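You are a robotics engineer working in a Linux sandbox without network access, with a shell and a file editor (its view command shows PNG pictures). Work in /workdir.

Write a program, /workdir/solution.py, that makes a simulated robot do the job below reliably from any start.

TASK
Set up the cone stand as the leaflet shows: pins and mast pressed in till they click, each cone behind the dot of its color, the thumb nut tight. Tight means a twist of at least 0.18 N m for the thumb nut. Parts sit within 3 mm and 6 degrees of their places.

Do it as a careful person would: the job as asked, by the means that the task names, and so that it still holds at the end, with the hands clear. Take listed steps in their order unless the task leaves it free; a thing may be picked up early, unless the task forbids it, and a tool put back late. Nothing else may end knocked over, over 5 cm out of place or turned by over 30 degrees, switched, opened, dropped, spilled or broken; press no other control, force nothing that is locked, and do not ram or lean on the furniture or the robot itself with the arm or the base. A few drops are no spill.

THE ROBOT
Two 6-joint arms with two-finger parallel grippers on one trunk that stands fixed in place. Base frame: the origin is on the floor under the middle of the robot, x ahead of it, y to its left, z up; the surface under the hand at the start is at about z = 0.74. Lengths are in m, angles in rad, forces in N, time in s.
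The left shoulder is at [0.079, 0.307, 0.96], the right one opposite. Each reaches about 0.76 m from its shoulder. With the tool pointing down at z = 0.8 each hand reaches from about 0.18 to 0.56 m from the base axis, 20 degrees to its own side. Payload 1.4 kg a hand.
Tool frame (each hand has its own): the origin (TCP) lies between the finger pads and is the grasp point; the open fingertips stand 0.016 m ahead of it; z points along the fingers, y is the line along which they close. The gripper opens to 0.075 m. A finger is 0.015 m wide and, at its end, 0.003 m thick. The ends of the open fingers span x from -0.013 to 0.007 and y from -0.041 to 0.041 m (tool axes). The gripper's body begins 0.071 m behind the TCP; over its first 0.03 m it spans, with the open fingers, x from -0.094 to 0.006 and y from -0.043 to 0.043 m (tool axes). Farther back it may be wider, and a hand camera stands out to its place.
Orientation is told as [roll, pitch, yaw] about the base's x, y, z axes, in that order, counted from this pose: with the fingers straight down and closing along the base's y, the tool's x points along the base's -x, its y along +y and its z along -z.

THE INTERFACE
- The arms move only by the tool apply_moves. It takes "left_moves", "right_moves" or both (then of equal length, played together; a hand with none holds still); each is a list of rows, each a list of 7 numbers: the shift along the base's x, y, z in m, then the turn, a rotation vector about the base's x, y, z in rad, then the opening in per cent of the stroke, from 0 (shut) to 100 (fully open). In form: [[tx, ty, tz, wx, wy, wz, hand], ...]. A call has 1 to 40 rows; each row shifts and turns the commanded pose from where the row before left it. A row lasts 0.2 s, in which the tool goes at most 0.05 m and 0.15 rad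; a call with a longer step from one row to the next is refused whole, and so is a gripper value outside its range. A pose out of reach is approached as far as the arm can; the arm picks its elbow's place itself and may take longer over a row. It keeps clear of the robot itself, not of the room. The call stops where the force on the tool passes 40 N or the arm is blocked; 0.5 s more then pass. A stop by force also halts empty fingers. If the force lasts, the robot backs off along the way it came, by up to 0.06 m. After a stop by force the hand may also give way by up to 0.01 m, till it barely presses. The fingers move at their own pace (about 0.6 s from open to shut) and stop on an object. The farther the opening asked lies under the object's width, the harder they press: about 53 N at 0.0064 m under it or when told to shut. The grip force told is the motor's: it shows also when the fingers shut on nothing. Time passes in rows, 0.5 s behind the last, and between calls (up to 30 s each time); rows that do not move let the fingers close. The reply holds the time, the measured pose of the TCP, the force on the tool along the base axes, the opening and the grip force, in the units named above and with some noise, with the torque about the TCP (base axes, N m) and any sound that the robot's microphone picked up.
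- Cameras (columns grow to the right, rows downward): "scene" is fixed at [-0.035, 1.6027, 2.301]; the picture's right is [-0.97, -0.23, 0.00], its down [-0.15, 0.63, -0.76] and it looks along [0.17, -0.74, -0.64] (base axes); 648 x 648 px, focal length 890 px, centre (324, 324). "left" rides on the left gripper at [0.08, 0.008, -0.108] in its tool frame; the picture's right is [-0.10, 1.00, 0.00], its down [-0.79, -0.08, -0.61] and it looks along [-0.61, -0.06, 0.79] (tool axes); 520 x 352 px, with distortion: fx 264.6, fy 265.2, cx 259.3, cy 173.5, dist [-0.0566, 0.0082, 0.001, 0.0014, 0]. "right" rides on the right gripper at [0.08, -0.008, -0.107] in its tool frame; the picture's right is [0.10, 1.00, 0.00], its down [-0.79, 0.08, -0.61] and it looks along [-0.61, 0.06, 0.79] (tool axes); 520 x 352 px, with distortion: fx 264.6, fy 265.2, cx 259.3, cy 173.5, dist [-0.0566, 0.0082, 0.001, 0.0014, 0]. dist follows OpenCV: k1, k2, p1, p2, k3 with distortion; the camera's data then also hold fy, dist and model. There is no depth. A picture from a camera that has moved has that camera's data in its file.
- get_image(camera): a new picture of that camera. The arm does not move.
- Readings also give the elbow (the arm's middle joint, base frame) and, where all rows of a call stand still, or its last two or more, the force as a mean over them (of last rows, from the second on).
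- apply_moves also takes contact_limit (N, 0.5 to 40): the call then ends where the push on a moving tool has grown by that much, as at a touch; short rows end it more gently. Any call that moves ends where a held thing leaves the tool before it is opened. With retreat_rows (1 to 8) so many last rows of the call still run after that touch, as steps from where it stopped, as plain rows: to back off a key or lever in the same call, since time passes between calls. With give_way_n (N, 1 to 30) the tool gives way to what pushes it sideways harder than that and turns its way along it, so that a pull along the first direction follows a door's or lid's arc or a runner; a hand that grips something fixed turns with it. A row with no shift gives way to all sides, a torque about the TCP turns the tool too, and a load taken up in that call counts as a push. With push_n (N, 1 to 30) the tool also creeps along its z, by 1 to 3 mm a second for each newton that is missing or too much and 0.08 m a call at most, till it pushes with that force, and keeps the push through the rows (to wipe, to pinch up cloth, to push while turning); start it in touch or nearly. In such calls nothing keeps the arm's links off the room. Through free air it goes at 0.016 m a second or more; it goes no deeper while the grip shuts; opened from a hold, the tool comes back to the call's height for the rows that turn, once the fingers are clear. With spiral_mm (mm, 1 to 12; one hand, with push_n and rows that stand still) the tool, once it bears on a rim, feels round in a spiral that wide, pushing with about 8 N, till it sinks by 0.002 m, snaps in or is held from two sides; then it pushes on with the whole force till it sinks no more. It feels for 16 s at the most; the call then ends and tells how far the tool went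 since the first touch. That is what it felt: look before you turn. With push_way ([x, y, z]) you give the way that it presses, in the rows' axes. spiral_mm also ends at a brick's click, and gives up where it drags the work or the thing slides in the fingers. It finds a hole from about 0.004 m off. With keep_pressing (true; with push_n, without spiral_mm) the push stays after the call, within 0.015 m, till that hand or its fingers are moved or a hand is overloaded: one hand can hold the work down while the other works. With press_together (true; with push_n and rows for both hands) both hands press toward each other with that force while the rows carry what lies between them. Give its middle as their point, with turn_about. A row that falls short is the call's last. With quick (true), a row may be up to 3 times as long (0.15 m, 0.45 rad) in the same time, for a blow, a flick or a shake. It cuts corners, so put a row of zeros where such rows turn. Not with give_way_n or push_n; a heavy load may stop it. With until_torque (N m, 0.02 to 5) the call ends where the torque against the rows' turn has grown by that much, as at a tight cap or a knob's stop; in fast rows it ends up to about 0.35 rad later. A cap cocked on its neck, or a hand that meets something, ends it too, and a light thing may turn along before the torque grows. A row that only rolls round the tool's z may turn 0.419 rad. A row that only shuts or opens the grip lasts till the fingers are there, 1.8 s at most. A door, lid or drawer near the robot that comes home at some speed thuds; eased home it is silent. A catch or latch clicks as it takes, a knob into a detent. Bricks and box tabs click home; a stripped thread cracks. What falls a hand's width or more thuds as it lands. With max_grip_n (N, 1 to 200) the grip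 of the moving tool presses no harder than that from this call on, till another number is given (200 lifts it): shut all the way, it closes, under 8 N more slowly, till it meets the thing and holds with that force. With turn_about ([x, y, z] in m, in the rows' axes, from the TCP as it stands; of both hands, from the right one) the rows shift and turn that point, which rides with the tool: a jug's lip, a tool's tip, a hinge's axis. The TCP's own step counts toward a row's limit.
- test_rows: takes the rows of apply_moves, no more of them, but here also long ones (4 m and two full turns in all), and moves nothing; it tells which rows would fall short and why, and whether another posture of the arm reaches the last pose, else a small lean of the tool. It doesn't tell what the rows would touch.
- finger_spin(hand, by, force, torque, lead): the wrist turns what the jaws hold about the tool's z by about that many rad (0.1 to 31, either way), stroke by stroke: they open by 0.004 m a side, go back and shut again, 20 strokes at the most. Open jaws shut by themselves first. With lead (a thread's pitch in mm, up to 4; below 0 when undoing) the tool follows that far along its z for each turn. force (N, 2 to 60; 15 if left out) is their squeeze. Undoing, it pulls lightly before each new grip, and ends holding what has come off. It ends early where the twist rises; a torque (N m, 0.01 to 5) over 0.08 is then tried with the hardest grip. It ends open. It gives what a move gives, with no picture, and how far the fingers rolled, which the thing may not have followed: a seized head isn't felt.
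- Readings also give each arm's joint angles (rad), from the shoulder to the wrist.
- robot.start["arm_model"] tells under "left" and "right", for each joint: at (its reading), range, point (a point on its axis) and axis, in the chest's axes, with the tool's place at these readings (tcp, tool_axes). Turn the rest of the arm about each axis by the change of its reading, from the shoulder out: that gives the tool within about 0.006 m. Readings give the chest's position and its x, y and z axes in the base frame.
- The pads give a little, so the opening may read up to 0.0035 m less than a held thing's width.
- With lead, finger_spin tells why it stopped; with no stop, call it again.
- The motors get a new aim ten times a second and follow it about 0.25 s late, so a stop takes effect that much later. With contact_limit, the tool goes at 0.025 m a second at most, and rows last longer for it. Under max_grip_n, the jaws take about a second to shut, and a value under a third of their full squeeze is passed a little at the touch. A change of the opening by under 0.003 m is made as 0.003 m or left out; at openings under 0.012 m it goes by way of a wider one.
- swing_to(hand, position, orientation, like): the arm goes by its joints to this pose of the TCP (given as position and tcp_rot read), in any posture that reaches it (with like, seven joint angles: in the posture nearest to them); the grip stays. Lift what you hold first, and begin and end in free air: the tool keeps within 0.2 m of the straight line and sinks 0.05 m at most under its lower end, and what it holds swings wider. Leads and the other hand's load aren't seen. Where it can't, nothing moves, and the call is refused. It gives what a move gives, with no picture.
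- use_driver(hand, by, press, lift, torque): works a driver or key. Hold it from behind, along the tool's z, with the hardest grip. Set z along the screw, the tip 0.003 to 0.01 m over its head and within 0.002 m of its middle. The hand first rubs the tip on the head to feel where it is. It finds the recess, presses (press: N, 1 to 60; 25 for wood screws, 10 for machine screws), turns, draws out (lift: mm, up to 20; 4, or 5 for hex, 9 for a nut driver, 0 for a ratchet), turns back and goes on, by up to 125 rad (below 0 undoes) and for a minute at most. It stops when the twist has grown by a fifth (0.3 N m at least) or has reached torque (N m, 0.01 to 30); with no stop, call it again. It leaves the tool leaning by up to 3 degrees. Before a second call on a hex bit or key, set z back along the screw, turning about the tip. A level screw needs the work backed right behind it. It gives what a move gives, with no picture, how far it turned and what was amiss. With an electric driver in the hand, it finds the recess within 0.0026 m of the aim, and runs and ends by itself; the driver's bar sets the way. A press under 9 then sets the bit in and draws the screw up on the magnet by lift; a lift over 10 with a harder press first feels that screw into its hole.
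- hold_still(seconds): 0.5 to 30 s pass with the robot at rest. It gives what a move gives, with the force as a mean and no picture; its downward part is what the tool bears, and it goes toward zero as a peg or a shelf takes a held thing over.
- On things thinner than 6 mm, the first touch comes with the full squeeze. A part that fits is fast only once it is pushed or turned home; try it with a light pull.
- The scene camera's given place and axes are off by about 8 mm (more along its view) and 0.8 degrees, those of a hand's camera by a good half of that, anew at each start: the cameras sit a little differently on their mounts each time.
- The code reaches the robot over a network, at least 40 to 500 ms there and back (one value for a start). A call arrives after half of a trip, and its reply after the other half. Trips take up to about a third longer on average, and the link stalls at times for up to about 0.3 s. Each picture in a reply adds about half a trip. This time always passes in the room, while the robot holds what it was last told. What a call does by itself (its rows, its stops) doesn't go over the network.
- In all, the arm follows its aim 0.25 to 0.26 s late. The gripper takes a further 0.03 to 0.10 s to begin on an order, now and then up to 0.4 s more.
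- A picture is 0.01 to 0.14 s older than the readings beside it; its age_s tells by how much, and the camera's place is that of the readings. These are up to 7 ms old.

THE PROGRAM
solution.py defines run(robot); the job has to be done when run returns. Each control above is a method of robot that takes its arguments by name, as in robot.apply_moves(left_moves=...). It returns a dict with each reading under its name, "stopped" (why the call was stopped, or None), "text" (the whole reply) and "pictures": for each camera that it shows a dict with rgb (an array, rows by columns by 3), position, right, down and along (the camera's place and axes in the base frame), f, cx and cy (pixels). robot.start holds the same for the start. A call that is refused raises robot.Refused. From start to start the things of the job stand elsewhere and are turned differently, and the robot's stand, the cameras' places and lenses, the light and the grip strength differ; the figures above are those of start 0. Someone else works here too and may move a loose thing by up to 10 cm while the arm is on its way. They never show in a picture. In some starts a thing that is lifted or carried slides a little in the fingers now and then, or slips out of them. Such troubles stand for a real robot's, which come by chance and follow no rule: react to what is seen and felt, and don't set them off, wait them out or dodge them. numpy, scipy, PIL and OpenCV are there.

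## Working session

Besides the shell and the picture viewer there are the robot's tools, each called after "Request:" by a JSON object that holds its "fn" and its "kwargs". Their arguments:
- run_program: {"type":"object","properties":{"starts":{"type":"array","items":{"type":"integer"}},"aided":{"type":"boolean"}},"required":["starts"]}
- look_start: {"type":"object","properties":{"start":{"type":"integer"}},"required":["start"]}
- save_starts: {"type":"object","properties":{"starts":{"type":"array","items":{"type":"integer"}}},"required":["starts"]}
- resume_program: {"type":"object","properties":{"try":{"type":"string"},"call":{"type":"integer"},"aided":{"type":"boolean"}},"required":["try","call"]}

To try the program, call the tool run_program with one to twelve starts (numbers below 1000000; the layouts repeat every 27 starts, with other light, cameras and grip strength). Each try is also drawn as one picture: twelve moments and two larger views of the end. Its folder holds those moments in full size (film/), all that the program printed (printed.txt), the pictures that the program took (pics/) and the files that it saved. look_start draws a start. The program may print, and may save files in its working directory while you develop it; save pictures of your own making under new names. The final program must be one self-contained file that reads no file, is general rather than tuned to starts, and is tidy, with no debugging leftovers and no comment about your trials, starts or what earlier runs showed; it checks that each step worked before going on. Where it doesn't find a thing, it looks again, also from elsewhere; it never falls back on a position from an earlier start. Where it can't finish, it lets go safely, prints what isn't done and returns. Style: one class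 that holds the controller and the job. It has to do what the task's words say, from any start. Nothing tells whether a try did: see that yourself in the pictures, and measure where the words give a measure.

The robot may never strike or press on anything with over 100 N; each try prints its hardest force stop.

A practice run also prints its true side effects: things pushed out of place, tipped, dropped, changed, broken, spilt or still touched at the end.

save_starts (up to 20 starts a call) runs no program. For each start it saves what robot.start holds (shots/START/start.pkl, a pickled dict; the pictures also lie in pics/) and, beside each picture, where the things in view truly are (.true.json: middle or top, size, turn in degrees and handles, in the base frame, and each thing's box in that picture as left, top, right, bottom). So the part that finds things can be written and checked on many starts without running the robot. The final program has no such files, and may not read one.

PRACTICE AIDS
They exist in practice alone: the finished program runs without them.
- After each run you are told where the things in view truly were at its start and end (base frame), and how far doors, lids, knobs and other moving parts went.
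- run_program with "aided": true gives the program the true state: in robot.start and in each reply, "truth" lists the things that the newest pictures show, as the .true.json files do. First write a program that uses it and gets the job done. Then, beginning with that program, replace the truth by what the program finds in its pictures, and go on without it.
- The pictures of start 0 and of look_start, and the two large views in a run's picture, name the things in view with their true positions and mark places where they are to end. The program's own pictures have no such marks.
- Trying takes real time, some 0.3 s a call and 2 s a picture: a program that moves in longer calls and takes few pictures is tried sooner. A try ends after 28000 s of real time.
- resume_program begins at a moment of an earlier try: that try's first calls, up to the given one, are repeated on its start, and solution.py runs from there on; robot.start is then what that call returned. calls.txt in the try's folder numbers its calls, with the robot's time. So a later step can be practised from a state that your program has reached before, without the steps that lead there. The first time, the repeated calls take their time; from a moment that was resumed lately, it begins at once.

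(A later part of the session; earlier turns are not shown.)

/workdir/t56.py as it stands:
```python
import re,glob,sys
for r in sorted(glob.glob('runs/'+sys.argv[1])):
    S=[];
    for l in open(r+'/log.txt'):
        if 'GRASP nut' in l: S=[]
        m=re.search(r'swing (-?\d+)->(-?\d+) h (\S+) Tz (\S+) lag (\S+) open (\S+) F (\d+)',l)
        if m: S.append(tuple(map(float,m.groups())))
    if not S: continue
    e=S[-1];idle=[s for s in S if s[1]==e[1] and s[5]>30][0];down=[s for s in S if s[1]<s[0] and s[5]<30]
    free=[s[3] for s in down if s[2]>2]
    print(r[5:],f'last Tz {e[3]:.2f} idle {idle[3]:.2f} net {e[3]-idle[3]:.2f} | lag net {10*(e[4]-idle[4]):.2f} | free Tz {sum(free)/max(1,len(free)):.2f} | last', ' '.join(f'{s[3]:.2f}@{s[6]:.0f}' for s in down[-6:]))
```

```bash
cd /workdir && cat src/g_job.py
```

```text
    # ---- taking a part

    def grasp(self, plan):
        """Closes the fingers on a part, which they follow by sight on their way in; returns its grip."""
        part, hand, spec = plan.part, plan.hand, GRIPS[plan.part.kind]
        self.failures.append((hand, self.grasp_pose(part, plan.way)))
        self.park(self.other(hand))
        self.open_to(hand, part.wide)
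        self.travel(hand, self.grasp_pose(part, plan.way) @ shift(z=-0.09))
        seen = False
        for back in (0.04, 0.0):
            seen |= self.sight(plan, 0.012)
            if not seen and back == 0:
                raise RuntimeError(f'the {part.kind} does not show ahead of the fingers')
            self.slide(hand, self.grasp_pose(part, plan.way) @ shift(z=-back))
        self.sight(plan, 0.005)
        for _ in range(2):
            goal = self.grasp_pose(part, plan.way)
            if norm(place_of(goal) - place_of(self.tool(hand))) > 2 * MM:
                self.follow(hand, [self.joints_for(hand, goal)] * 2)
        grip = inverse(self.tool(hand)) @ part.frame
        miss = carry(grip, UP * spec.height) - carry(inverse(goal) @ part.frame, UP * spec.height)
        if abs(miss[1]) > (part.wide - spec.width) / 2 - MM or norm(miss) > 0.012:
            raise RuntimeError(f'the fingers did not get round the {part.kind}')
        self.shut(hand, spec.force)
        if not 0.65 * spec.width < hand.opening < spec.width + 0.007:
            raise RuntimeError(f'the fingers did not close on the {part.kind}')
        self.failures.pop()
        return grip

    def hold(self, plan):
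        part, hand = plan.part, plan.hand
        grip = self.grasp(plan)
        part.grip = part.hold = between_pads(part, grip)
        part.holds = [part.hold, shift(y=-carry(grip, UP * GRIPS[part.kind].height)[1]) @ grip]
        part.hand, hand.load, part.doubt, part.origin = hand, part, None, self.tool(hand)

    def take(self, plan):
        """Lifts a part clear of where it stands, and measures how it lies in the fingers."""
        part, hand, lift = plan.part, plan.hand, GRIPS[plan.part.kind].lift
        if plan.ease == 0:
            self.forget(part)
            raise RuntimeError(f'there is no way to take the {part.kind}')
        self.hold(plan)
        part.moves += 1
        start, low, self.clicked = self.tool(hand), part.frame[2, 3], False
        if part.parent is self.rack and not self.draw_out(part, start, (SUNK[part.kind, 'rack'] - 5) * MM):
            self.bear(hand, start, place_of(part.grip), [0 * UP] * 3)
            self.release(part)
            raise RuntimeError(f'the {part.kind} sticks in the rack')
        part.parent = None
        self.slide(hand, shift(z=lift) @ start, 0.007)
        self.measure(part)
        risen = part.frame[2, 3] - low
        if risen < lift - 7 * MM:
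            self.slide(hand, shift(z=lift - risen) @ self.tool(hand), 0.007)

    def draw_out(self, part, start, rise):
        """Draws a part up in short steps, so that the rack stays down if it sticks; tells whether it came."""
        hand, stalls, point = part.hand, 0, place_of(part.grip)
        while stalls < 5:
            before = self.tool(hand)[2, 3] - start[2, 3]
            if before > rise:
                return True
            self.bear(hand, shift(z=before + 0.009) @ start, point, [0.3 * stalls * UP] * (5 if stalls else 2), 0.8 * stalls)
            stalls += self.tool(hand)[2, 3] - start[2, 3] < before + 0.003
            self.note('    draw', stalls, (place_of(self.tool(hand)) - place_of(start)) * 1000, turn_of(self.tool(hand) @ inverse(start)) / DEG)
        return False

    def sight(self, plan, reach):
        """Makes sure by a picture that the part has not moved and the grasp has room; tells whether the part shows."""
        part, shot = plan.part, self.look(plan.hand)
        loose = part.parent in (None, self.rack)
        base = None if loose else self.see_base(shot)
        self.check_surroundings(shot)
        there = base is not None or self.relocate(part, shot, reach)
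        if base is not None:
            part.frame = base @ inverse(self.base.frame) @ part.frame
        if there is False and (loose or reach > 0.01):
            if loose:
                self.forget(part)
            raise RuntimeError(f'the {part.kind} is not where it was')
        if self.taking(plan.hand, part, plan.way, *self.surroundings(part), BARELY) == 0:
            raise RuntimeError(f'there is no room to take the {part.kind} that way')
        return bool(there)

    # ---- setting a part down

    def deliver(self, part, place):
        """Carries a held part to its place, fits it there and lets go."""
        hand = part.hand
        self.park(self.other(hand))
        angle = self.best_turn(part, place)
        hovers = [self.seated(part, place, angle, place.entry + rise) for rise in (0.035, 0.022, HOVER)]
        self.travel(hand, next((tool for tool in hovers if joint_room(self.joints(hand, tool)) > 0.04), hovers[-1]))
        self.insert(part, place, angle)
        self.finish(part, place, firm=False)

    def best_turn(self, part, place):
        """The angle at which a held part goes to its place with the most room and in the best view."""
        eases, turns = self.settings(part.hand, part, part.grip, place), []
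        low, high = self.widest_stroke(eases) if part is self.nut else (0, 0)
        if high > low:
            return (low + high) / 2 * DEG
        for angle in sorted(eases, key=eases.get, reverse=True):
            if eases[angle] > 0.75 * max(eases.values()) and all(abs(wrap(angle - other, 360)) > 40 for other in turns):
                turns.append(angle)
        if len(turns) < 2 or not place.lookouts:
            return max(eases, key=eases.get) * DEG
        return DEG * max(turns[:3], key=lambda angle: eases[angle] + self.lookouts(
            part, place, self.seated(part, place, angle * DEG))[1])

    def refit(self, part):
        """Takes a firm hold of a part that is in its place but not yet home, and brings it home."""
        place = part.place
        if part.refits >= 4:
            raise RuntimeError(f'the {part.kind} does not go home')
        self.hold(self.firm_plan(part))
        part.refits += 1
        if part is self.nut:    # should it need another hold, that is to be a different one
            self.failures.append((part.hand, self.tool(part.hand)))
        if not place.free:
            self.insert(part, place, min(np.multiply(GRIPS[part.kind].turns, DEG),
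                                         key=lambda angle: abs(wrap(angle - self.angle(part, place)))))
        self.finish(part, place, firm=True)

    @staticmethod
    def seated(part, place, angle, height=0.0, peck=(0, 0, 0)):
        """The tool's pose with a held part turned by an angle, at a height above its seat."""
        return shift(*peck[:2], height) @ place_frame(place) @ spin(angle + peck[2]) @ inverse(part.grip)

    def height(self, part, place):
        """How far a held part is above its seat."""
        return (self.tool(part.hand) @ part.grip)[2, 3] - place_frame(place)[2, 3]

    def angle(self, part, place):
        """How far a held part is turned against its seat."""
        return heading(inverse(place_frame(place)) @ self.tool(part.hand) @ part.grip)

    def astray(self, part, place):
        """Whether a held part is too far to the side to be in its place."""
        return norm((self.tool(part.hand) @ part.grip)[:2, 3] - place_frame(place)[:2, 3]) > 2 * MM + 2 * place.slack

    def insert(self, part, place, angle):
        """Lines a held part up with its place and lowers it, again and again till it is in."""
        part.place = part.parent = None
        lookouts, _ = self.lookouts(part, place, self.seated(part, place, angle))
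        self.measure(part, place, lookouts)
        for attempt, peck in enumerate(PECKS):
            if attempt % 3 == 0 or self.astray(part, place):
                self.line_up(part, place, angle, peck, lookouts)
            elif self.height(part, place) > place.entry - 4 * MM:
                self.hover(part, place, angle, peck)
            self.work_down(part, place, self.seated(part, place, angle, 0.0, peck))
            if place.parent is None:
                return
            self.measure(part, place, lookouts)
            if self.clicked or self.height(part, place) < place.deep and not self.astray(part, place):
                part.place = None if place.parent is self.rack else place
                return
        raise RuntimeError(f'the {part.kind} does not go in')

    def misfit(self, part, place, angle, peck):
        """How far a held part is from hovering just above where it will touch; up to 1 is near enough."""
        miss = gap(self.seated(part, place, angle, place.entry + 3 * MM, peck) @ part.grip, self.tool(part.hand) @ part.grip)
        return max(norm(miss[:2]) / place.slack, abs(miss[2]) / (3 * MM), norm(miss[3:]) / (1.5 * DEG))

    def hover(self, part, place, angle, peck):
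        """Brings a held part, by the readings, to just above where it will touch."""
        hand, wanted = part.hand, self.seated(part, place, angle, place.entry + 3 * MM, peck)
        if norm(gap(wanted, self.tool(hand))[:2]) > 0.03 and self.height(part, place) > place.entry:
            self.travel(hand, shift(z=HOVER) @ wanted)
        for again in range(4):
            self.stroke(hand, wanted)
            self.note('    stroke', gap(wanted @ part.grip, self.tool(hand) @ part.grip) * ((1000,) * 3 + (57,) * 3), 'sag', hand.sag * 1000, 'lag', hand.lag * 1000)
            if self.misfit(part, place, angle, peck) < 1 + again / 4:
                return

    def line_up(self, part, place, angle, peck, lookouts):
        """Brings a held part, by sight, to just above where it will touch."""
        for attempt in range(4):
            self.hover(part, place, angle, peck)
            self.measure(part, place, lookouts, 2)
            if self.misfit(part, place, angle, peck) < 1.8 + attempt / 3:
                return

    def work_down(self, part, place, goal):
        """Lowers a part as far as it goes, shaking or scrubbing it where it sticks."""
        stalls = 0
        for _ in range(20):
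            before = self.height(part, place)
            inside = before < place.entry - 0.005
            aim = max(before - (0.025 if inside and place.slack > 0.8 * MM else 0.008), place.free - 3 * MM)
            if inside and stalls % 2:
                self.scrub(part, shift(z=aim) @ goal, 0.7 * (stalls - 1))
            else:
                self.press(part, shift(z=aim) @ goal, [1.5 * stalls] * (6 if stalls else 3), 0.8 * stalls)
            now = self.height(part, place)
            stalls = 0 if now < (before + aim) / 2 - MM else stalls + 1
            if now < place.free + 0.5 * MM or stalls > (1 if now > place.entry - 3 * MM else 3) or (
                    stalls and self.astray(part, place)):
                return

    def press(self, part, goal, forces, wiggle=0.0, quick=False):
        """Pushes a held part down, with one force a row."""
        return self.bear(part.hand, goal, place_of(part.grip), [-UP * force for force in forces], wiggle, quick)

    def scrub(self, part, goal, force):
        """Presses a held part lightly down while the hand twists it to and fro and bears round its sides."""
        hand, frame, path, pushes = part.hand, goal @ part.grip, [], []
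        for k in range(1, 17):
            side = 1.3 * math.sin(math.pi * k / 16) * np.array([math.cos(1.2 * k), math.sin(1.2 * k), 0])
            path.append(self.joints_for(hand, frame @ spin(4.5 * DEG * math.sin(math.pi * k / 4)) @ inverse(part.grip)))
            pushes.append(lead_for(hand.side, path[-1], place_of(frame), side - UP * force))
        self.follow(hand, path, pushes)

    def finish(self, part, place, firm):
        """Fastens a part that is in, lets go and checks it.  Only a firm hold is strained to its limit."""
        hand = part.hand
        if part.place is not None and part.kind == self.unfitted()[0].kind:
            part.done = not place.free or (self.screw_down if part is self.nut else self.press_home)(part, place, firm)
        self.release(part, place)
        self.confirm(part, hand)

    def press_home(self, part, place, firm):
        """Presses harder and harder, and tells whether the part has clicked home."""
        goal = self.seated(part, place, self.angle(part, place))
        most = (0.26 if firm else 0.19) / self.softness(part.hand, goal, place_of(place_frame(place)))
        for peak in (15, 21, 27, 32, 37, 42):
            if peak > most or self.clicked:
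                break
            if self.press(part, goal, peak * PULSE, quick=peak > 25) == OUT_OF_REACH:
                self.failures.append((part.hand, goal))
                break
        if firm and not self.clicked:
            self.measure(part, place, self.lookouts(part, place, goal)[0])
            return part.refits > 2 and abs(self.height(part, place)) < 1.5 * MM
        return self.clicked

    def screw_down(self, nut, place, firm):
        """Turns the nut clockwise, stroke by stroke, till it stands fast from the start of a stroke."""
        hand, spec, force, resisted = nut.hand, GRIPS['nut'], GRIPS['nut'].force, False
        low, high = np.multiply(self.widest_stroke(self.settings(hand, nut, nut.grip, place)), DEG)
        if high - low < (10 if firm else 85) * DEG:
            return False
        middle, marks = (low + high) / 2, np.linspace(high - 15 * DEG, low, math.ceil((high - low) / (40 * DEG) + 0.6))
        at = middle + wrap(self.angle(nut, place) - middle)
        height = nut.seat[2, 3] - place.seat[2, 3] if firm else place.free
        nut.grip = pose(UP * spec.ahead, nut.grip[:3, :3]) @ shift(z=-spec.height)

        def astray():
            return norm(gap(self.seated(nut, place, at, max(height, NUT_CLEAR)), self.tool(hand))[:3])

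        def swing(end, push=None):
            """Turns the hand about the stud, clear of the bar; returns the twist that it reads at the end."""
            nonlocal at
            if hand.adrift or astray() > 0.01:
                raise RuntimeError('the hand has strayed from the nut')
            tools = [self.seated(nut, place, angle, max(height, NUT_CLEAR))
                     for angle in np.linspace(at, end, int(abs(end - at) / 0.135) + 2)]
            path, stud = [self.joints_for(hand, tool) for tool in tools[1:] + tools[-1:]], place_of(place_frame(place))
            self.follow(hand, path, None if push is None else [lead_for(hand.side, q, stud, -UP * push) for q in path])
            lag = turn_of(self.tool(hand) @ inverse(tools[-1]))[2]
            self.note(f'    swing {at/DEG:.0f}->{end/DEG:.0f} h {height*1000:.1f} Tz {hand.torque[2]:.2f} lag {lag:.3f} open {hand.opening*1000:.1f} F {force:.0f}', (place_of(self.tool(hand)) - place_of(tools[-1])) * 1000)
            at = end
            return (hand.torque[2] + lag * JOINT_STIFFNESS[5]) / 2

        def go_back():
            self.open_to(hand, spec.width + 0.013)
            for _ in range(3):
                swing(high)
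                if astray() < 2.5 * MM:
                    break

        self.park(self.other(hand))
        self.lodge(nut, place, height)
        go_back()
        idle = {mark: swing(mark, 0.0) for mark in marks}
        for stroke in range(int(10 * 2 * math.pi / (high - low)) + 10):
            go_back()
            self.shut(hand, force)
            for mark in marks if height < 1.3 * PITCH or resisted or stroke == 0 else marks[-1:]:
                fall = PITCH * (at - mark) / (2 * math.pi)
                twist = swing(mark, 3.0 if height > place.free - PITCH else 0.0) - idle[mark]
                if twist > STIFF:
                    break
                height = max(0.0, height - fall)
                self.lodge(nut, place, height)
            if resisted and twist > TIGHT and mark == marks[0]:
                return True
            resisted = twist > STIFF
            if height < PITCH or resisted:    # the grip is made as hard as the twist needs, and no harder
                force = max(36, min(60, force * (1.2 if (resisted or height == 0) and twist < 1.2 * TIGHT else 1)))
        return False

    def release(self, part, place=None):
        """Lets go of a part at a place, or where it sits, and backs off."""
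        hand, place = part.hand, place or part.place or new_place(part.kind, part.parent, part.seat)
        rest = self.height(part, place) if part.parent is None else part.seat[2, 3] - place.seat[2, 3]
        self.open_to(hand, max(hand.opening, GRIPS[part.kind].width) + 0.014)
        part.hand = hand.load = None
        self.lodge(part, place, np.clip(rest, 0, place.free) * (not part.done))
        self.slide(hand, self.tool(hand) @ shift(z=-0.05))

    def confirm(self, part, hand):
        """Checks by sight that a part has stayed where it was put."""
        shots = [self.look(hand)]
        if part.place is None:
            tipped = part is self.bar and tilt_of(part.frame) > 30 * DEG
            if tipped or not self.relocate(part, shots[0], 0.008):
                self.forget(part)
            return
        shots.append(self.look(self.other(hand)))
        for shot in shots:
            self.see_base(shot)
        for shot in shots:
            self.mark_gripper(shot)
        fit = self.fit_against_stand(part, part.frame, spread(MM, MM, 3 * MM, 0.02, 0.02, 0.04), shots, outline_of(part))
        self.note('confirm', part.kind, np.round(fit.shares, 2).tolist(), fit.step * ((1000,) * 3 + (57,) * 3))
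        if max(fit.shares) < 0.35 and not self.relocate(part, shots[0], 0.008):
            self.forget(part)
            raise RuntimeError(f'the {part.kind} has not stayed in its place')
        unsure = fit.step[2] > 2.2 * MM or part is self.nut and max(fit.shares) < 0.5
        if part.done and part.kind not in RACK_SEATS and unsure and part.refits < 2 + (part is self.nut):
            part.done = False
            self.lodge(part, part.place, max(0.0, fit.step[2]))

    # ---- bringing the base within reach

    def base_goal(self):
        """Where the base can be pulled to, between the trays and on the table; None if it may stay."""
        start = self.base.frame
        rim = frame_lines(0 * UP, *BASE_HALF, (16, 8))[:, :3]
        trays = cv2.dilate(np.uint8(self.tray), square(7))
        near = self.depth - 0.7 * max(0.0, -0.06 - start[1, 3])    # the left arm has to reach its socket
        for pull in np.arange(start[0, 3] - near, 0.039, -0.005):
            for side in (0.0, 0.007, -0.007, 0.014, -0.014, 0.021, -0.021):
                goal = shift(-pull, side) @ start
                swept = np.vstack([carry(shift(-pull * share, side * share) @ start, rim) for share in (0.4, 0.7, 1)])
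                front = carry(goal, line((-0.048, -0.13, 0), (-0.048, 0.13, 0), 20)[:, :3])
                if not on_map(trays, swept).any() and on_map(self.bare, front).mean() > 0.8:
                    return goal
        return None

    def bring_base_near(self):
        """Pulls the base toward the robot if the arms could not reach over its mast."""
        while self.pulls < 4 and (goal := self.base_goal()) is not None:
            swept = [block(frame, *BASE_HALF, 0.0, TABLE, TABLE + 0.1)
                     for frame in (goal, shift(*(place_of(goal) + place_of(self.base.frame)) / 2) @ spin(heading(goal)))]
            loose = [part for part in self.parts if part.kind in ('holder', 'cone', 'bar', 'nut') and not part.place
                     and clearance(balls_at(part.frame, BALLS[part.kind]), swept) < 0.008]
            if loose:
                plan = self.spare_plan(loose[0], [], swept)
                if plan is None:
                    self.pulls += 4
                    return
                self.take(plan)
                self.deliver(plan.part, plan.place)
                self.find_lost()
            else:
                self.pull_base(goal)

    def pull_base(self, goal):
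        handles = [self.socket] * (not self.mast.place) + [part for part in self.parts if part.done and part.kind in ('pin', 'mast')]
        move, plans = goal @ inverse(self.base.frame), []
        for handle in handles:
            for (name, *_), (ease, way) in self.takings(handle).items():
                hand = self.hands[name == 'right']
                if ease > 0 and joint_room(self.joints(hand, move @ self.grasp_pose(handle, way))) > 0.05:
                    plans.append(Record(part=handle, hand=hand, way=way, ease=ease - 3 * abs(handle.seat[1, 3])))
        if not plans:
            self.pulls += 4
            return
        plan = max(plans, key=lambda plan: plan.ease)
        hand, before = plan.hand, self.base.frame
        self.grasp(plan)
        self.pulls += 1
        if norm(gap(before, self.base.frame)[:2]) < 0.01:
            start = self.tool(hand)
            self.drag(hand, move @ start)
            self.state[-3:-1] += (place_of(self.tool(hand)) - place_of(start))[:2]
            self.put(self.base, on_table(*self.state[-3:]))
        self.open_to(hand, plan.part.wide)
        self.slide(hand, self.tool(hand) @ shift(z=-0.06))
        self.seek_base(hand)

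    def drag(self, hand, goal):
        """Takes the tool to a pose level with it, by tugs as hard as what it holds needs."""
        force, way = 10.0, unit((place_of(goal) - place_of(self.tool(hand))) * (1, 1, 0))
        for _ in range(16):
            rest = (place_of(goal) - place_of(self.tool(hand))) @ way
            if rest < 0.008 or force > 30:
                return
            step = min(rest, 0.024)
            self.bear(hand, pose((step - rest) * way) @ goal, 0 * UP, np.outer(PULSE, force * way))
            moved = rest - (place_of(goal) - place_of(self.tool(hand))) @ way
            self.note(f'    drag {force:.0f} rest {rest*1000:.1f} moved {moved*1000:.1f}', gap(goal, self.tool(hand)) * ((1000,) * 3 + (57,) * 3), hand.force)
            force += max(0.0, 4 * (0.8 - moved / step))

    # ---- the job

    def all_places(self):
        places = [new_place('mast', self.base, pose(SOCKET - UP * 0.024), 24, 5, 15, 2, 0.6),
                  new_place('bar', self.mast, shift(z=0.162), 28, 0, 2.8, 2, 0.6),
                  new_place('nut', self.bar, shift(z=0.016), 12, 6.5, 9.2, 1, 0.6)]
        for hole, colour in zip(HOLES, self.colours):
            places += [new_place('pin', self.base, pose(hole - UP * 0.012), 12, 4, 8, 1, 0.6),
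                       new_place('holder', self.base, pose(hole), 70, 0, 3, 1, 1.0),
                       new_place('cone', self.base, pose(hole + UP * 0.0035), 66, 0, 3, 1, 1.5, colour)]
        return places

    def free_places(self, kind):
        return [place for place in self.places
                if place.kind == kind and all(part.place is not place for part in self.parts)]

    def unfitted(self):
        """The parts that are not yet home, in the leaflet's order."""
        return [part for kind in ORDER for part in self.parts if part.kind == kind and not part.done]

    def fit_next(self):
        """Fits one more part, or moves one to where it can be taken better."""
        self.find_lost()
        kind, self.least = self.unfitted()[0].kind, ROOMY
        parts, places = [part for part in self.unfitted() if part.kind == kind], self.free_places(kind)
        held = next((hand.load for hand in self.hands if hand.load), None)
        if held is None:
            self.bring_base_near()
            for part in parts:
                if part.place:
                    self.refit(part)
                    return
            plan = self.best_move(parts, places)
            if plan.ease == 0:
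                self.least = BARELY
                plan = self.best_move(parts, places)
            behind = carry(inverse(self.base.frame), plan.part.middle)[0] - BASE_HALF[0]
            if plan.ease == 0 and plan.part.fallen and 0 < behind < 0.04:    # the base is to make room
                self.depth, self.pulls = self.base.frame[0, 3] - 0.042, 2
            self.take(plan)
            held, places = plan.part, [plan.place]
        elif held is self.mast:
            places = self.free_places('mast')
        options = [(max(self.settings(held.hand, held, held.grip, place).values()), place) for place in places
                   if place.kind == held.kind and (place.parent is None or place.colour == held.colour)]
        ease, place = max(options, key=lambda option: option[0], default=(0, None))
        self.deliver(held, place if ease > 0 else self.spare_place(held))

    def check_hold(self, hand):
        """Raises if the hand's load has left the fingers."""
        part = hand.load
        if part is not None and hand.order == 0 and hand.opening < 0.6 * GRIPS[part.kind].width:
            if part.place or part.parent:
                self.release(part)
            else:
                part.frame, part.hand, hand.load = self.tool(hand) @ part.grip, None, None
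                self.forget(part)
            raise RuntimeError(f'the {part.kind} has left the fingers')

    def recover(self):
        """Frees both hands from whatever they touch, and looks for the base."""
        for hand in sorted(self.hands, key=lambda hand: hand.load is not None):
            self.stay(hand, 2)
            self.check_hold(hand)
            if hand.load and (hand.load.place or hand.load.parent):
                self.release(hand.load)
            tool, room_at = self.tool(hand), self.gauge(hand)
            if hand.load is not None:
                ways = [shift(z=rise) @ tool for rise in (0.08, 0.05, 0.03)]
            else:
                self.open_to(hand, max(hand.opening + 0.012, 0.02))
                ways = [tool @ shift(z=-back) for back in (0.06, 0.03)]
            ways = [way for way in ways if joint_room(q := self.joints(hand, way)) > 0.02 and room_at(q) > room_at(hand.q)]
            if ways and room_at(hand.q) < 0.02:
                self.slide(hand, ways[0], 0.007)
            if hand.load is None:
                self.park(hand)
        self.seek_base(min(self.hands, key=lambda hand: hand.load is not None))

    def persist(self, step):
        """Does a step; if it fails, recovers and does it again."""
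        for attempt in range(ATTEMPTS):
            try:
                if attempt:
                    self.recover()
                return step()
            except Exception as trouble:
                print(f'Trouble: {trouble}.')
        raise RuntimeError('a step keeps failing')

    def let_go(self):
        """Sets down what is held and takes both hands clear."""
        for hand in self.hands:
            if hand.load is not None:
                self.deliver(hand.load, self.spare_place(hand.load))
        for hand in self.hands:
            self.park(hand)

    def run(self):
        try:
            self.persist(self.survey)
            for _ in range(40):
                if self.unfitted():
                    self.persist(self.fit_next)
        except RuntimeError as trouble:
            print(f'Giving up: {trouble}.')
        try:
            self.persist(self.let_go)
        except RuntimeError:
            print('The hands could not be cleared.')
        missing = [part.kind for part in self.unfitted()]
        print('Not fitted: ' + ', '.join(missing) if missing else 'The cone stand is set up.')


def run(robot):
    ConeStand(robot).run()
```

```bash
cd /workdir && python3 t56.py '040_*'; ls runs/040_start255; cat runs/040_start255/printed.txt | tail -5; cat fin.py; cat dev.py
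```

```text
040_start248 last Tz 0.51 idle 0.06 net 0.45 | lag net 0.43 | free Tz 0.09 | last 0.07@36 0.10@36 0.06@36 0.14@36 0.49@36 0.51@36
040_start249 last Tz 0.67 idle 0.06 net 0.61 | lag net 0.55 | free Tz 0.09 | last 0.10@52 0.13@52 0.13@52 0.09@52 0.43@52 0.67@52
040_start250 last Tz 0.39 idle 0.00 net 0.39 | lag net 0.34 | free Tz 0.08 | last 0.07@36 0.05@36 0.09@36 0.17@36 0.16@36 0.39@43
040_start251 last Tz 0.49 idle 0.06 net 0.43 | lag net 0.47 | free Tz 0.10 | last 0.15@60 0.09@60 0.07@60 0.15@60 0.27@60 0.49@60
040_start252 last Tz 0.31 idle 0.07 net 0.24 | lag net 0.31 | free Tz 0.07 | last 0.04@36 0.04@36 0.07@36 0.18@36 0.20@36 0.31@43
040_start253 last Tz 0.46 idle 0.10 net 0.36 | lag net 0.43 | free Tz 0.10 | last 0.12@43 0.12@43 0.06@43 0.17@43 0.31@43 0.46@52
040_start254 last Tz 0.38 idle 0.03 net 0.35 | lag net 0.35 | free Tz 0.09 | last 0.12@36 0.16@36 0.48@36 0.24@36 0.25@43 0.38@52
040_start255 last Tz 0.68 idle 0.09 net 0.59 | lag net 0.45 | free Tz 0.08 | last 0.09@36 0.14@36 0.08@36 0.07@36 0.54@43 0.68@43
040_start256 last Tz 0.53 idle 0.14 net 0.39 | lag net 0.45 | free Tz 0.09 | last 0.09@36 0.09@36 0.10@36 0.19@36 0.26@43 0.53@52
040_start257 last Tz 0.43 idle 0.09 net 0.34 | lag net 0.35 | free Tz 0.09 | last 0.07@36 0.08@36 0.12@36 0.09@36 0.25@36 0.43@43
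040_start258 last Tz 0.45 idle 0.04 net 0.41 | lag net 0.44 | free Tz 0.09 | last 0.04@36 0.08@36 0.10@36 0.07@36 0.27@36 0.45@43
040_start259 last Tz 0.44 idle 0.12 net 0.32 | lag net 0.37 | free Tz 0.10 | last 0.13@36 0.08@36 0.11@36 0.18@36 0.25@36 0.44@43
calls.txt
cp_01_pin.pkl
cp_02_pin.pkl
cp_03_pin.pkl
cp_04_pin.pkl
cp_05_holder.pkl
cp_06_holder.pkl
cp_07_holder.pkl
cp_08_holder.pkl
cp_09_cone.pkl
cp_10_cone.pkl
cp_11_cone.pkl
cp_12_cone.pkl
cp_13_mast.pkl
cp_14_bar.pkl
cp_15_nut.pkl
cp_16_nut.pkl
cp_17_end.pkl
film
film.png
jpegs0.pkl
jpegs1.pkl
log.pkl
log.txt
pics
printed.txt
solution.py
The cone stand is set up.
import glob,re
t=''.join(open(f).read() for f in sorted(glob.glob('src/[a-z]_*.py')))
t=re.sub(r'    def note\(self, \*words\):\n        pass\n\n','',t)
t=re.sub(r'^ *self\.note\(.*\n','',t,flags=re.M)
assert 'note(' not in t
compile(t,'s','exec');open('solution.py','w').write(t);print(t.count('\n'),'lines, longest',max(map(len,t.split('\n'))))

import pickle, time, traceback, os, sys
np.set_printoptions(precision=1, suppress=True, linewidth=250)
RESUME = {}; STOP = None; LIMIT = 2800; MAX_TROUBLES = 10
class Logged:
    def __init__(s, robot): s.r = robot; s.start = robot.start; s.Refused = robot.Refused; s.n = 0; s.first = 0; s.truth = robot.start.get('truth'); s.t = 0; s.calls = []; s.out = open('log.txt', 'w', buffering=1)
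    def say(s, *a): print(f'[{s.n} t{s.t:.0f}]', *a, file=s.out)
    def __getattr__(s, name):
        def call(**k):
            s.n += 1
            if s.t > LIMIT: raise Stop
            r = getattr(s.r, name)(**k)
            if r.get('truth'): s.truth = r['truth']
            s.t = r.get('time_s', s.t)
            extra = [l for l in r['text'].split('\n') if l and not l.startswith(('time_s', 'left_', 'right_', 'chest', 'stops so far')) and 'joints allow' not in l]
            if extra and name != 'get_image': s.say('   >>', ' | '.join(extra)[:300])
            s.calls.append((s.n, name, {a: b for a, b in r.items() if a.startswith(('left_', 'right_', 'time'))}))
            return r
        return call
def show(f): return 'None' if f is None else f'{place_of(f)*1000} yaw {heading(f)/DEG:.1f} tilt {tilt_of(f)/DEG:.1f}'
KINDS = {'spool pin': 'pin', 'square mast': 'mast', 'cone holder': 'holder', 'thread guide bar': 'bar', 'thumb nut': 'nut'}
class Stop(BaseException): pass
class Dev(ConeStand):
    def __init__(s, robot):
        s.shots = []; s.jpegs = []; s.tag = ''; s.resumed = False; s.troubles = []; s.count = 0; s.bt = None
        if len(robot.start.get('pictures', ())) == 3: super().__init__(Logged(robot))
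        else:
            s.robot = Logged(robot); t = round(robot.start['time_s'], 1)
            path = min(RESUME, key=lambda p: abs(s.load(p)['time'] - t)); s.__dict__.update(s.load(path)); s.robot.n = s.robot.first = s.calls; s.resumed = True
    def load(s, path):
        class U(pickle.Unpickler):
            def find_class(u, m, n): return Part if n == 'Part' else super().find_class(m, n)
        return U(open(path, 'rb')).load()
    def note(s, *a): s.robot.say(*a)
    def state_copy(s): return [dict(kind=p.kind, colour=p.colour, frame=p.frame, seat=p.seat, parent=p.parent and s.parts.index(p.parent), hand=p.hand and p.hand.name, grip=p.grip, hold=p.hold, doubt=p.doubt, done=p.done, place=next((k for k, q in enumerate(s.places) if q is p.place), None)) for p in s.parts]
    def look(s, hand):
        shot = super().look(hand); o = s.other(hand)
        s.shots.append(dict(n=s.robot.n, file=s.robot.n + 1 - s.robot.first, tag=sys._getframe(1).f_code.co_name + ' ' + s.tag, hand=hand.name, q=hand.q, opening=hand.opening, state=s.state.copy(), mount=hand.mount, mounts=[h.mount for h in s.hands], camera=shot.camera,
            tool=s.tool(hand), other=s.tool(o), oq=o.q, oo=o.opening, f=shot.focal, c=shot.centre, lens=shot.lens, truth=s.robot.truth, parts=s.state_copy(), cream=hand.cream))
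        s.jpegs.append(cv2.imencode('.jpg', shot.rgb[..., ::-1], [cv2.IMWRITE_JPEG_QUALITY, 96, cv2.IMWRITE_JPEG_SAMPLING_FACTOR, cv2.IMWRITE_JPEG_SAMPLING_FACTOR_444])[1])
        b = [t for t in s.robot.truth or () if 'stand base' in t['name']]
        if b: s.bt = shift(*b[0]['centre'][:2], TABLE) @ spin((b[0]['yaw'] + 90) * DEG)
        return shot
    def error(s, part):
        if not s.robot.truth or s.bt is None or part.frame is None: return ''
        mid = carry(s.bt @ inverse(s.base.frame) @ part.frame, UP * SHAPES[part.kind][-1][-1] * MM / 2)
        c = [t for t in s.robot.truth if ('cone' if t['name'].endswith('thread cone') else KINDS.get(t['name'])) == part.kind]
        if not c: return ''
        t = min(c, key=lambda t: norm(mid - t['centre']))
        return f"ERR {(mid - t['centre']) * 1000} tilt {tilt_of(part.frame)/DEG:.1f}/{t['tilt']}"
    def survey(s):
        if s.resumed: return
        s.tag = 'survey'; super().survey(); s.note('base', show(s.base.frame), s.colours)
        for p in s.parts: s.note(' ', p.kind, p.colour or '', show(p.frame))
    def persist(s, step, *a):
        if s.places: s.count += 1; s.checkpoint(f'{s.count:02d}_' + (s.unfitted()[0].kind if s.unfitted() else 'end'))
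        if STOP and STOP(s, a): raise Stop
        def logged(*a):
            try: return step(*a)
            except Exception as e:
                s.note('TROUBLE', repr(e), [f'{f.name}:{f.lineno}' for f in traceback.extract_tb(e.__traceback__)][1:]); s.troubles.append(e)
                if len(s.troubles) >= MAX_TROUBLES: raise Stop
                raise
        return super().persist(logged, *a)
    def recover(s):
        s.note('recover'); s.tag = 'recover'
        try: super().recover()
        except Exception as e:
            s.note('TROUBLE', repr(e), [f'{f.name}:{f.lineno}' for f in traceback.extract_tb(e.__traceback__)][1:]); raise
    def grasp(s, plan):
        s.tag = plan.part.kind; w = plan.way
        s.note('GRASP', plan.part.kind, plan.part.colour or '', plan.hand.name, f'az {w.azimuth/DEG:.0f} lean {w.lean/DEG:.0f} follow {w.follow} roll {w.roll/DEG:.0f} past {w.past*1000:.0f} ease {plan.ease:.2f}', show(plan.part.frame))
        g = super().grasp(plan); s.note(f'  shut {plan.hand.opening*1000:.1f}'); return g
    def fit_resting(s, part, shots, reach):
        fit = super().fit_resting(part, shots, reach)
        if s.tag != 'survey' and sys._getframe(1).f_code.co_name != 'confirm':
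            s.note('  fit', sys._getframe(2).f_code.co_name, part.kind, fit and f'{fit.share:.2f} d {(place_of(fit.frame) - place_of(part.frame)) * 1000} z {fit.frame[2,3]*1000:.1f} tilt {tilt_of(fit.frame)/DEG:.1f}')
        return fit
    def deliver(s, part, place):
        s.note('DELIVER', part.kind, place.parent and place.parent.kind, show(place_frame(place))); s.place = place; super().deliver(part, place)
    def scrub(s, part, goal, force):
        super().scrub(part, goal, force); f = s.tool(part.hand) @ part.grip
        s.note(f'  press scrub {force:.1f} at', (place_of(f) - place_of(place_frame(s.place))) * 1000, 'rot', gap(goal @ part.grip, f)[3:] / DEG)
    def measure(s, part, place=None, lookouts=(), most=1):
        super().measure(part, place, lookouts, most)
        if place: s.note('    at', gap(place_frame(s.place), part.frame)[:3] * 1000, s.error(part))
    def press(s, part, goal, forces, wiggle=0.0, quick=False):
        hand = part.hand
        try: return super().press(part, goal, forces, wiggle, quick)
        finally:
            f = s.tool(hand) @ part.grip; g = gap(goal @ part.grip, f)
            s.note(f'  press {max(forces):.0f} w{wiggle:.1f} aim {((goal @ part.grip)[2,3] - place_frame(s.place)[2,3])*1000:.1f} at', (place_of(f) - place_of(place_frame(s.place))) * 1000, 'rot', g[3:] / DEG, 'F', hand.force)
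    def lookouts(s, part, place, seated):
        o = super().lookouts(part, place, seated); w = s.other(part.hand)
        s.note('  lookouts', [(place_of(t @ w.mount) - carry(place_frame(place), UP * place.entry)) * 1000 for t in o[0]], round(o[1], 2)); return o
    def confirm(s, part, hand):
        super().confirm(part, hand); s.note('  placed', part.done, s.error(part))
    def refit(s, part):
        s.note('REFIT', part.kind); s.place = part.place; super().refit(part)
    def softness(s, *a):
        v = super().softness(*a)
        if sys._getframe(1).f_code.co_name == 'press_home': s.note(f'  softness {v*1000:.1f}')
        return v
    def pull_base(s, goal):
        s.note('PULL', show(s.base.frame), '->', show(goal)); super().pull_base(goal); s.note('  base', show(s.base.frame))
    def checkpoint(s, name):
        s.calls = s.robot.n; s.time = s.robot.t
        d = {k: v for k, v in s.__dict__.items() if k not in ('robot', 'shots', 'resumed', 'jpegs')}; samples = [h.sample for h in s.hands]
        for h in s.hands: h.sample = Record(camera=h.sample.camera, hidden=h.sample.hidden, focal=h.sample.focal, centre=h.sample.centre, lens=h.sample.lens)
        open(f'cp_{name}.pkl', 'wb').write(dumps(d)); s.note('checkpoint', name, 'call', s.robot.n, f'cpu {time.process_time():.0f}')
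    def save(s):
        pickle.dump(dict(shots=s.shots, calls=s.robot.calls), open('log.pkl', 'wb'))
        for k in range(0, len(s.jpegs), 200): pickle.dump(s.jpegs[k:k + 200], open(f'jpegs{k // 200}.pkl', 'wb'))
import types
sys.modules['partmod'] = types.ModuleType('partmod'); sys.modules['partmod'].Part = Part; Part.__module__ = 'partmod'
dumps = pickle.dumps
def run(robot):
    s = Dev(robot)
    try: s.run()
    except Stop: pass
    except Exception as e: print('CRASH', repr(e)); s.note('CRASH', traceback.format_exc())
    finally: s.save()
```

```bash
cd /workdir && ls runs/040_start255/film | head -30; ls runs/040_start255/pics | tail -5; tail -5 runs/040_start255/calls.txt
```

```text
00_0s.png
01_56s.png
02_95s.png
03_177s.png
04_247s.png
05_384s.png
06_537s.png
07_782s.png
08_917s.png
09_1130s.png
10_1322s.png
11_1623s.png
714_right.png
844_right.json
844_right.png
845_left.json
845_left.png
781 1615.8 s apply_moves
782 1616.2 s get_image
783 1616.7 s get_image
784 1621.9 s apply_moves
785 1623.2 s apply_moves
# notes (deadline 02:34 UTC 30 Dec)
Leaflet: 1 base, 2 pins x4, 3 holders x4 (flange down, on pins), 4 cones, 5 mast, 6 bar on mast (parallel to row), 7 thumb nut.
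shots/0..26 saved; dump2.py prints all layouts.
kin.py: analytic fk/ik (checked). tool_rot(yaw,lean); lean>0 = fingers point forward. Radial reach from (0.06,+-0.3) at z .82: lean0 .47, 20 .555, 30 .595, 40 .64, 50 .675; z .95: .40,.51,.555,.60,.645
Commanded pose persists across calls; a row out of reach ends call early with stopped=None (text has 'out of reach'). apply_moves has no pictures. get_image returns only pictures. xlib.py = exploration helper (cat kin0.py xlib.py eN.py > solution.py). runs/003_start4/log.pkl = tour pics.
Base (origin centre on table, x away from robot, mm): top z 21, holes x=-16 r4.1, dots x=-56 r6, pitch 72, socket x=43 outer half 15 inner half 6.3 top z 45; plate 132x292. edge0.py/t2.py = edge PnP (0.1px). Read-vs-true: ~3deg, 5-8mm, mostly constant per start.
runs/004_start6,11/log.pkl: finger pics (tag finger) + calibration poses (tag cal). Base is loose & may be moved by 'someone' early (start 11: +55mm).
Joints: backlash-like deadband mrad ~[5,14,11,11,9,8]; decaying dither (8 rows, 1.5x) gives ~0.7mm. Real time ~0.7 s per sim s, 2 starts ran in parallel.
'arm would meet the other arm' also cuts a call short (cmd pose then = where it got to).
```

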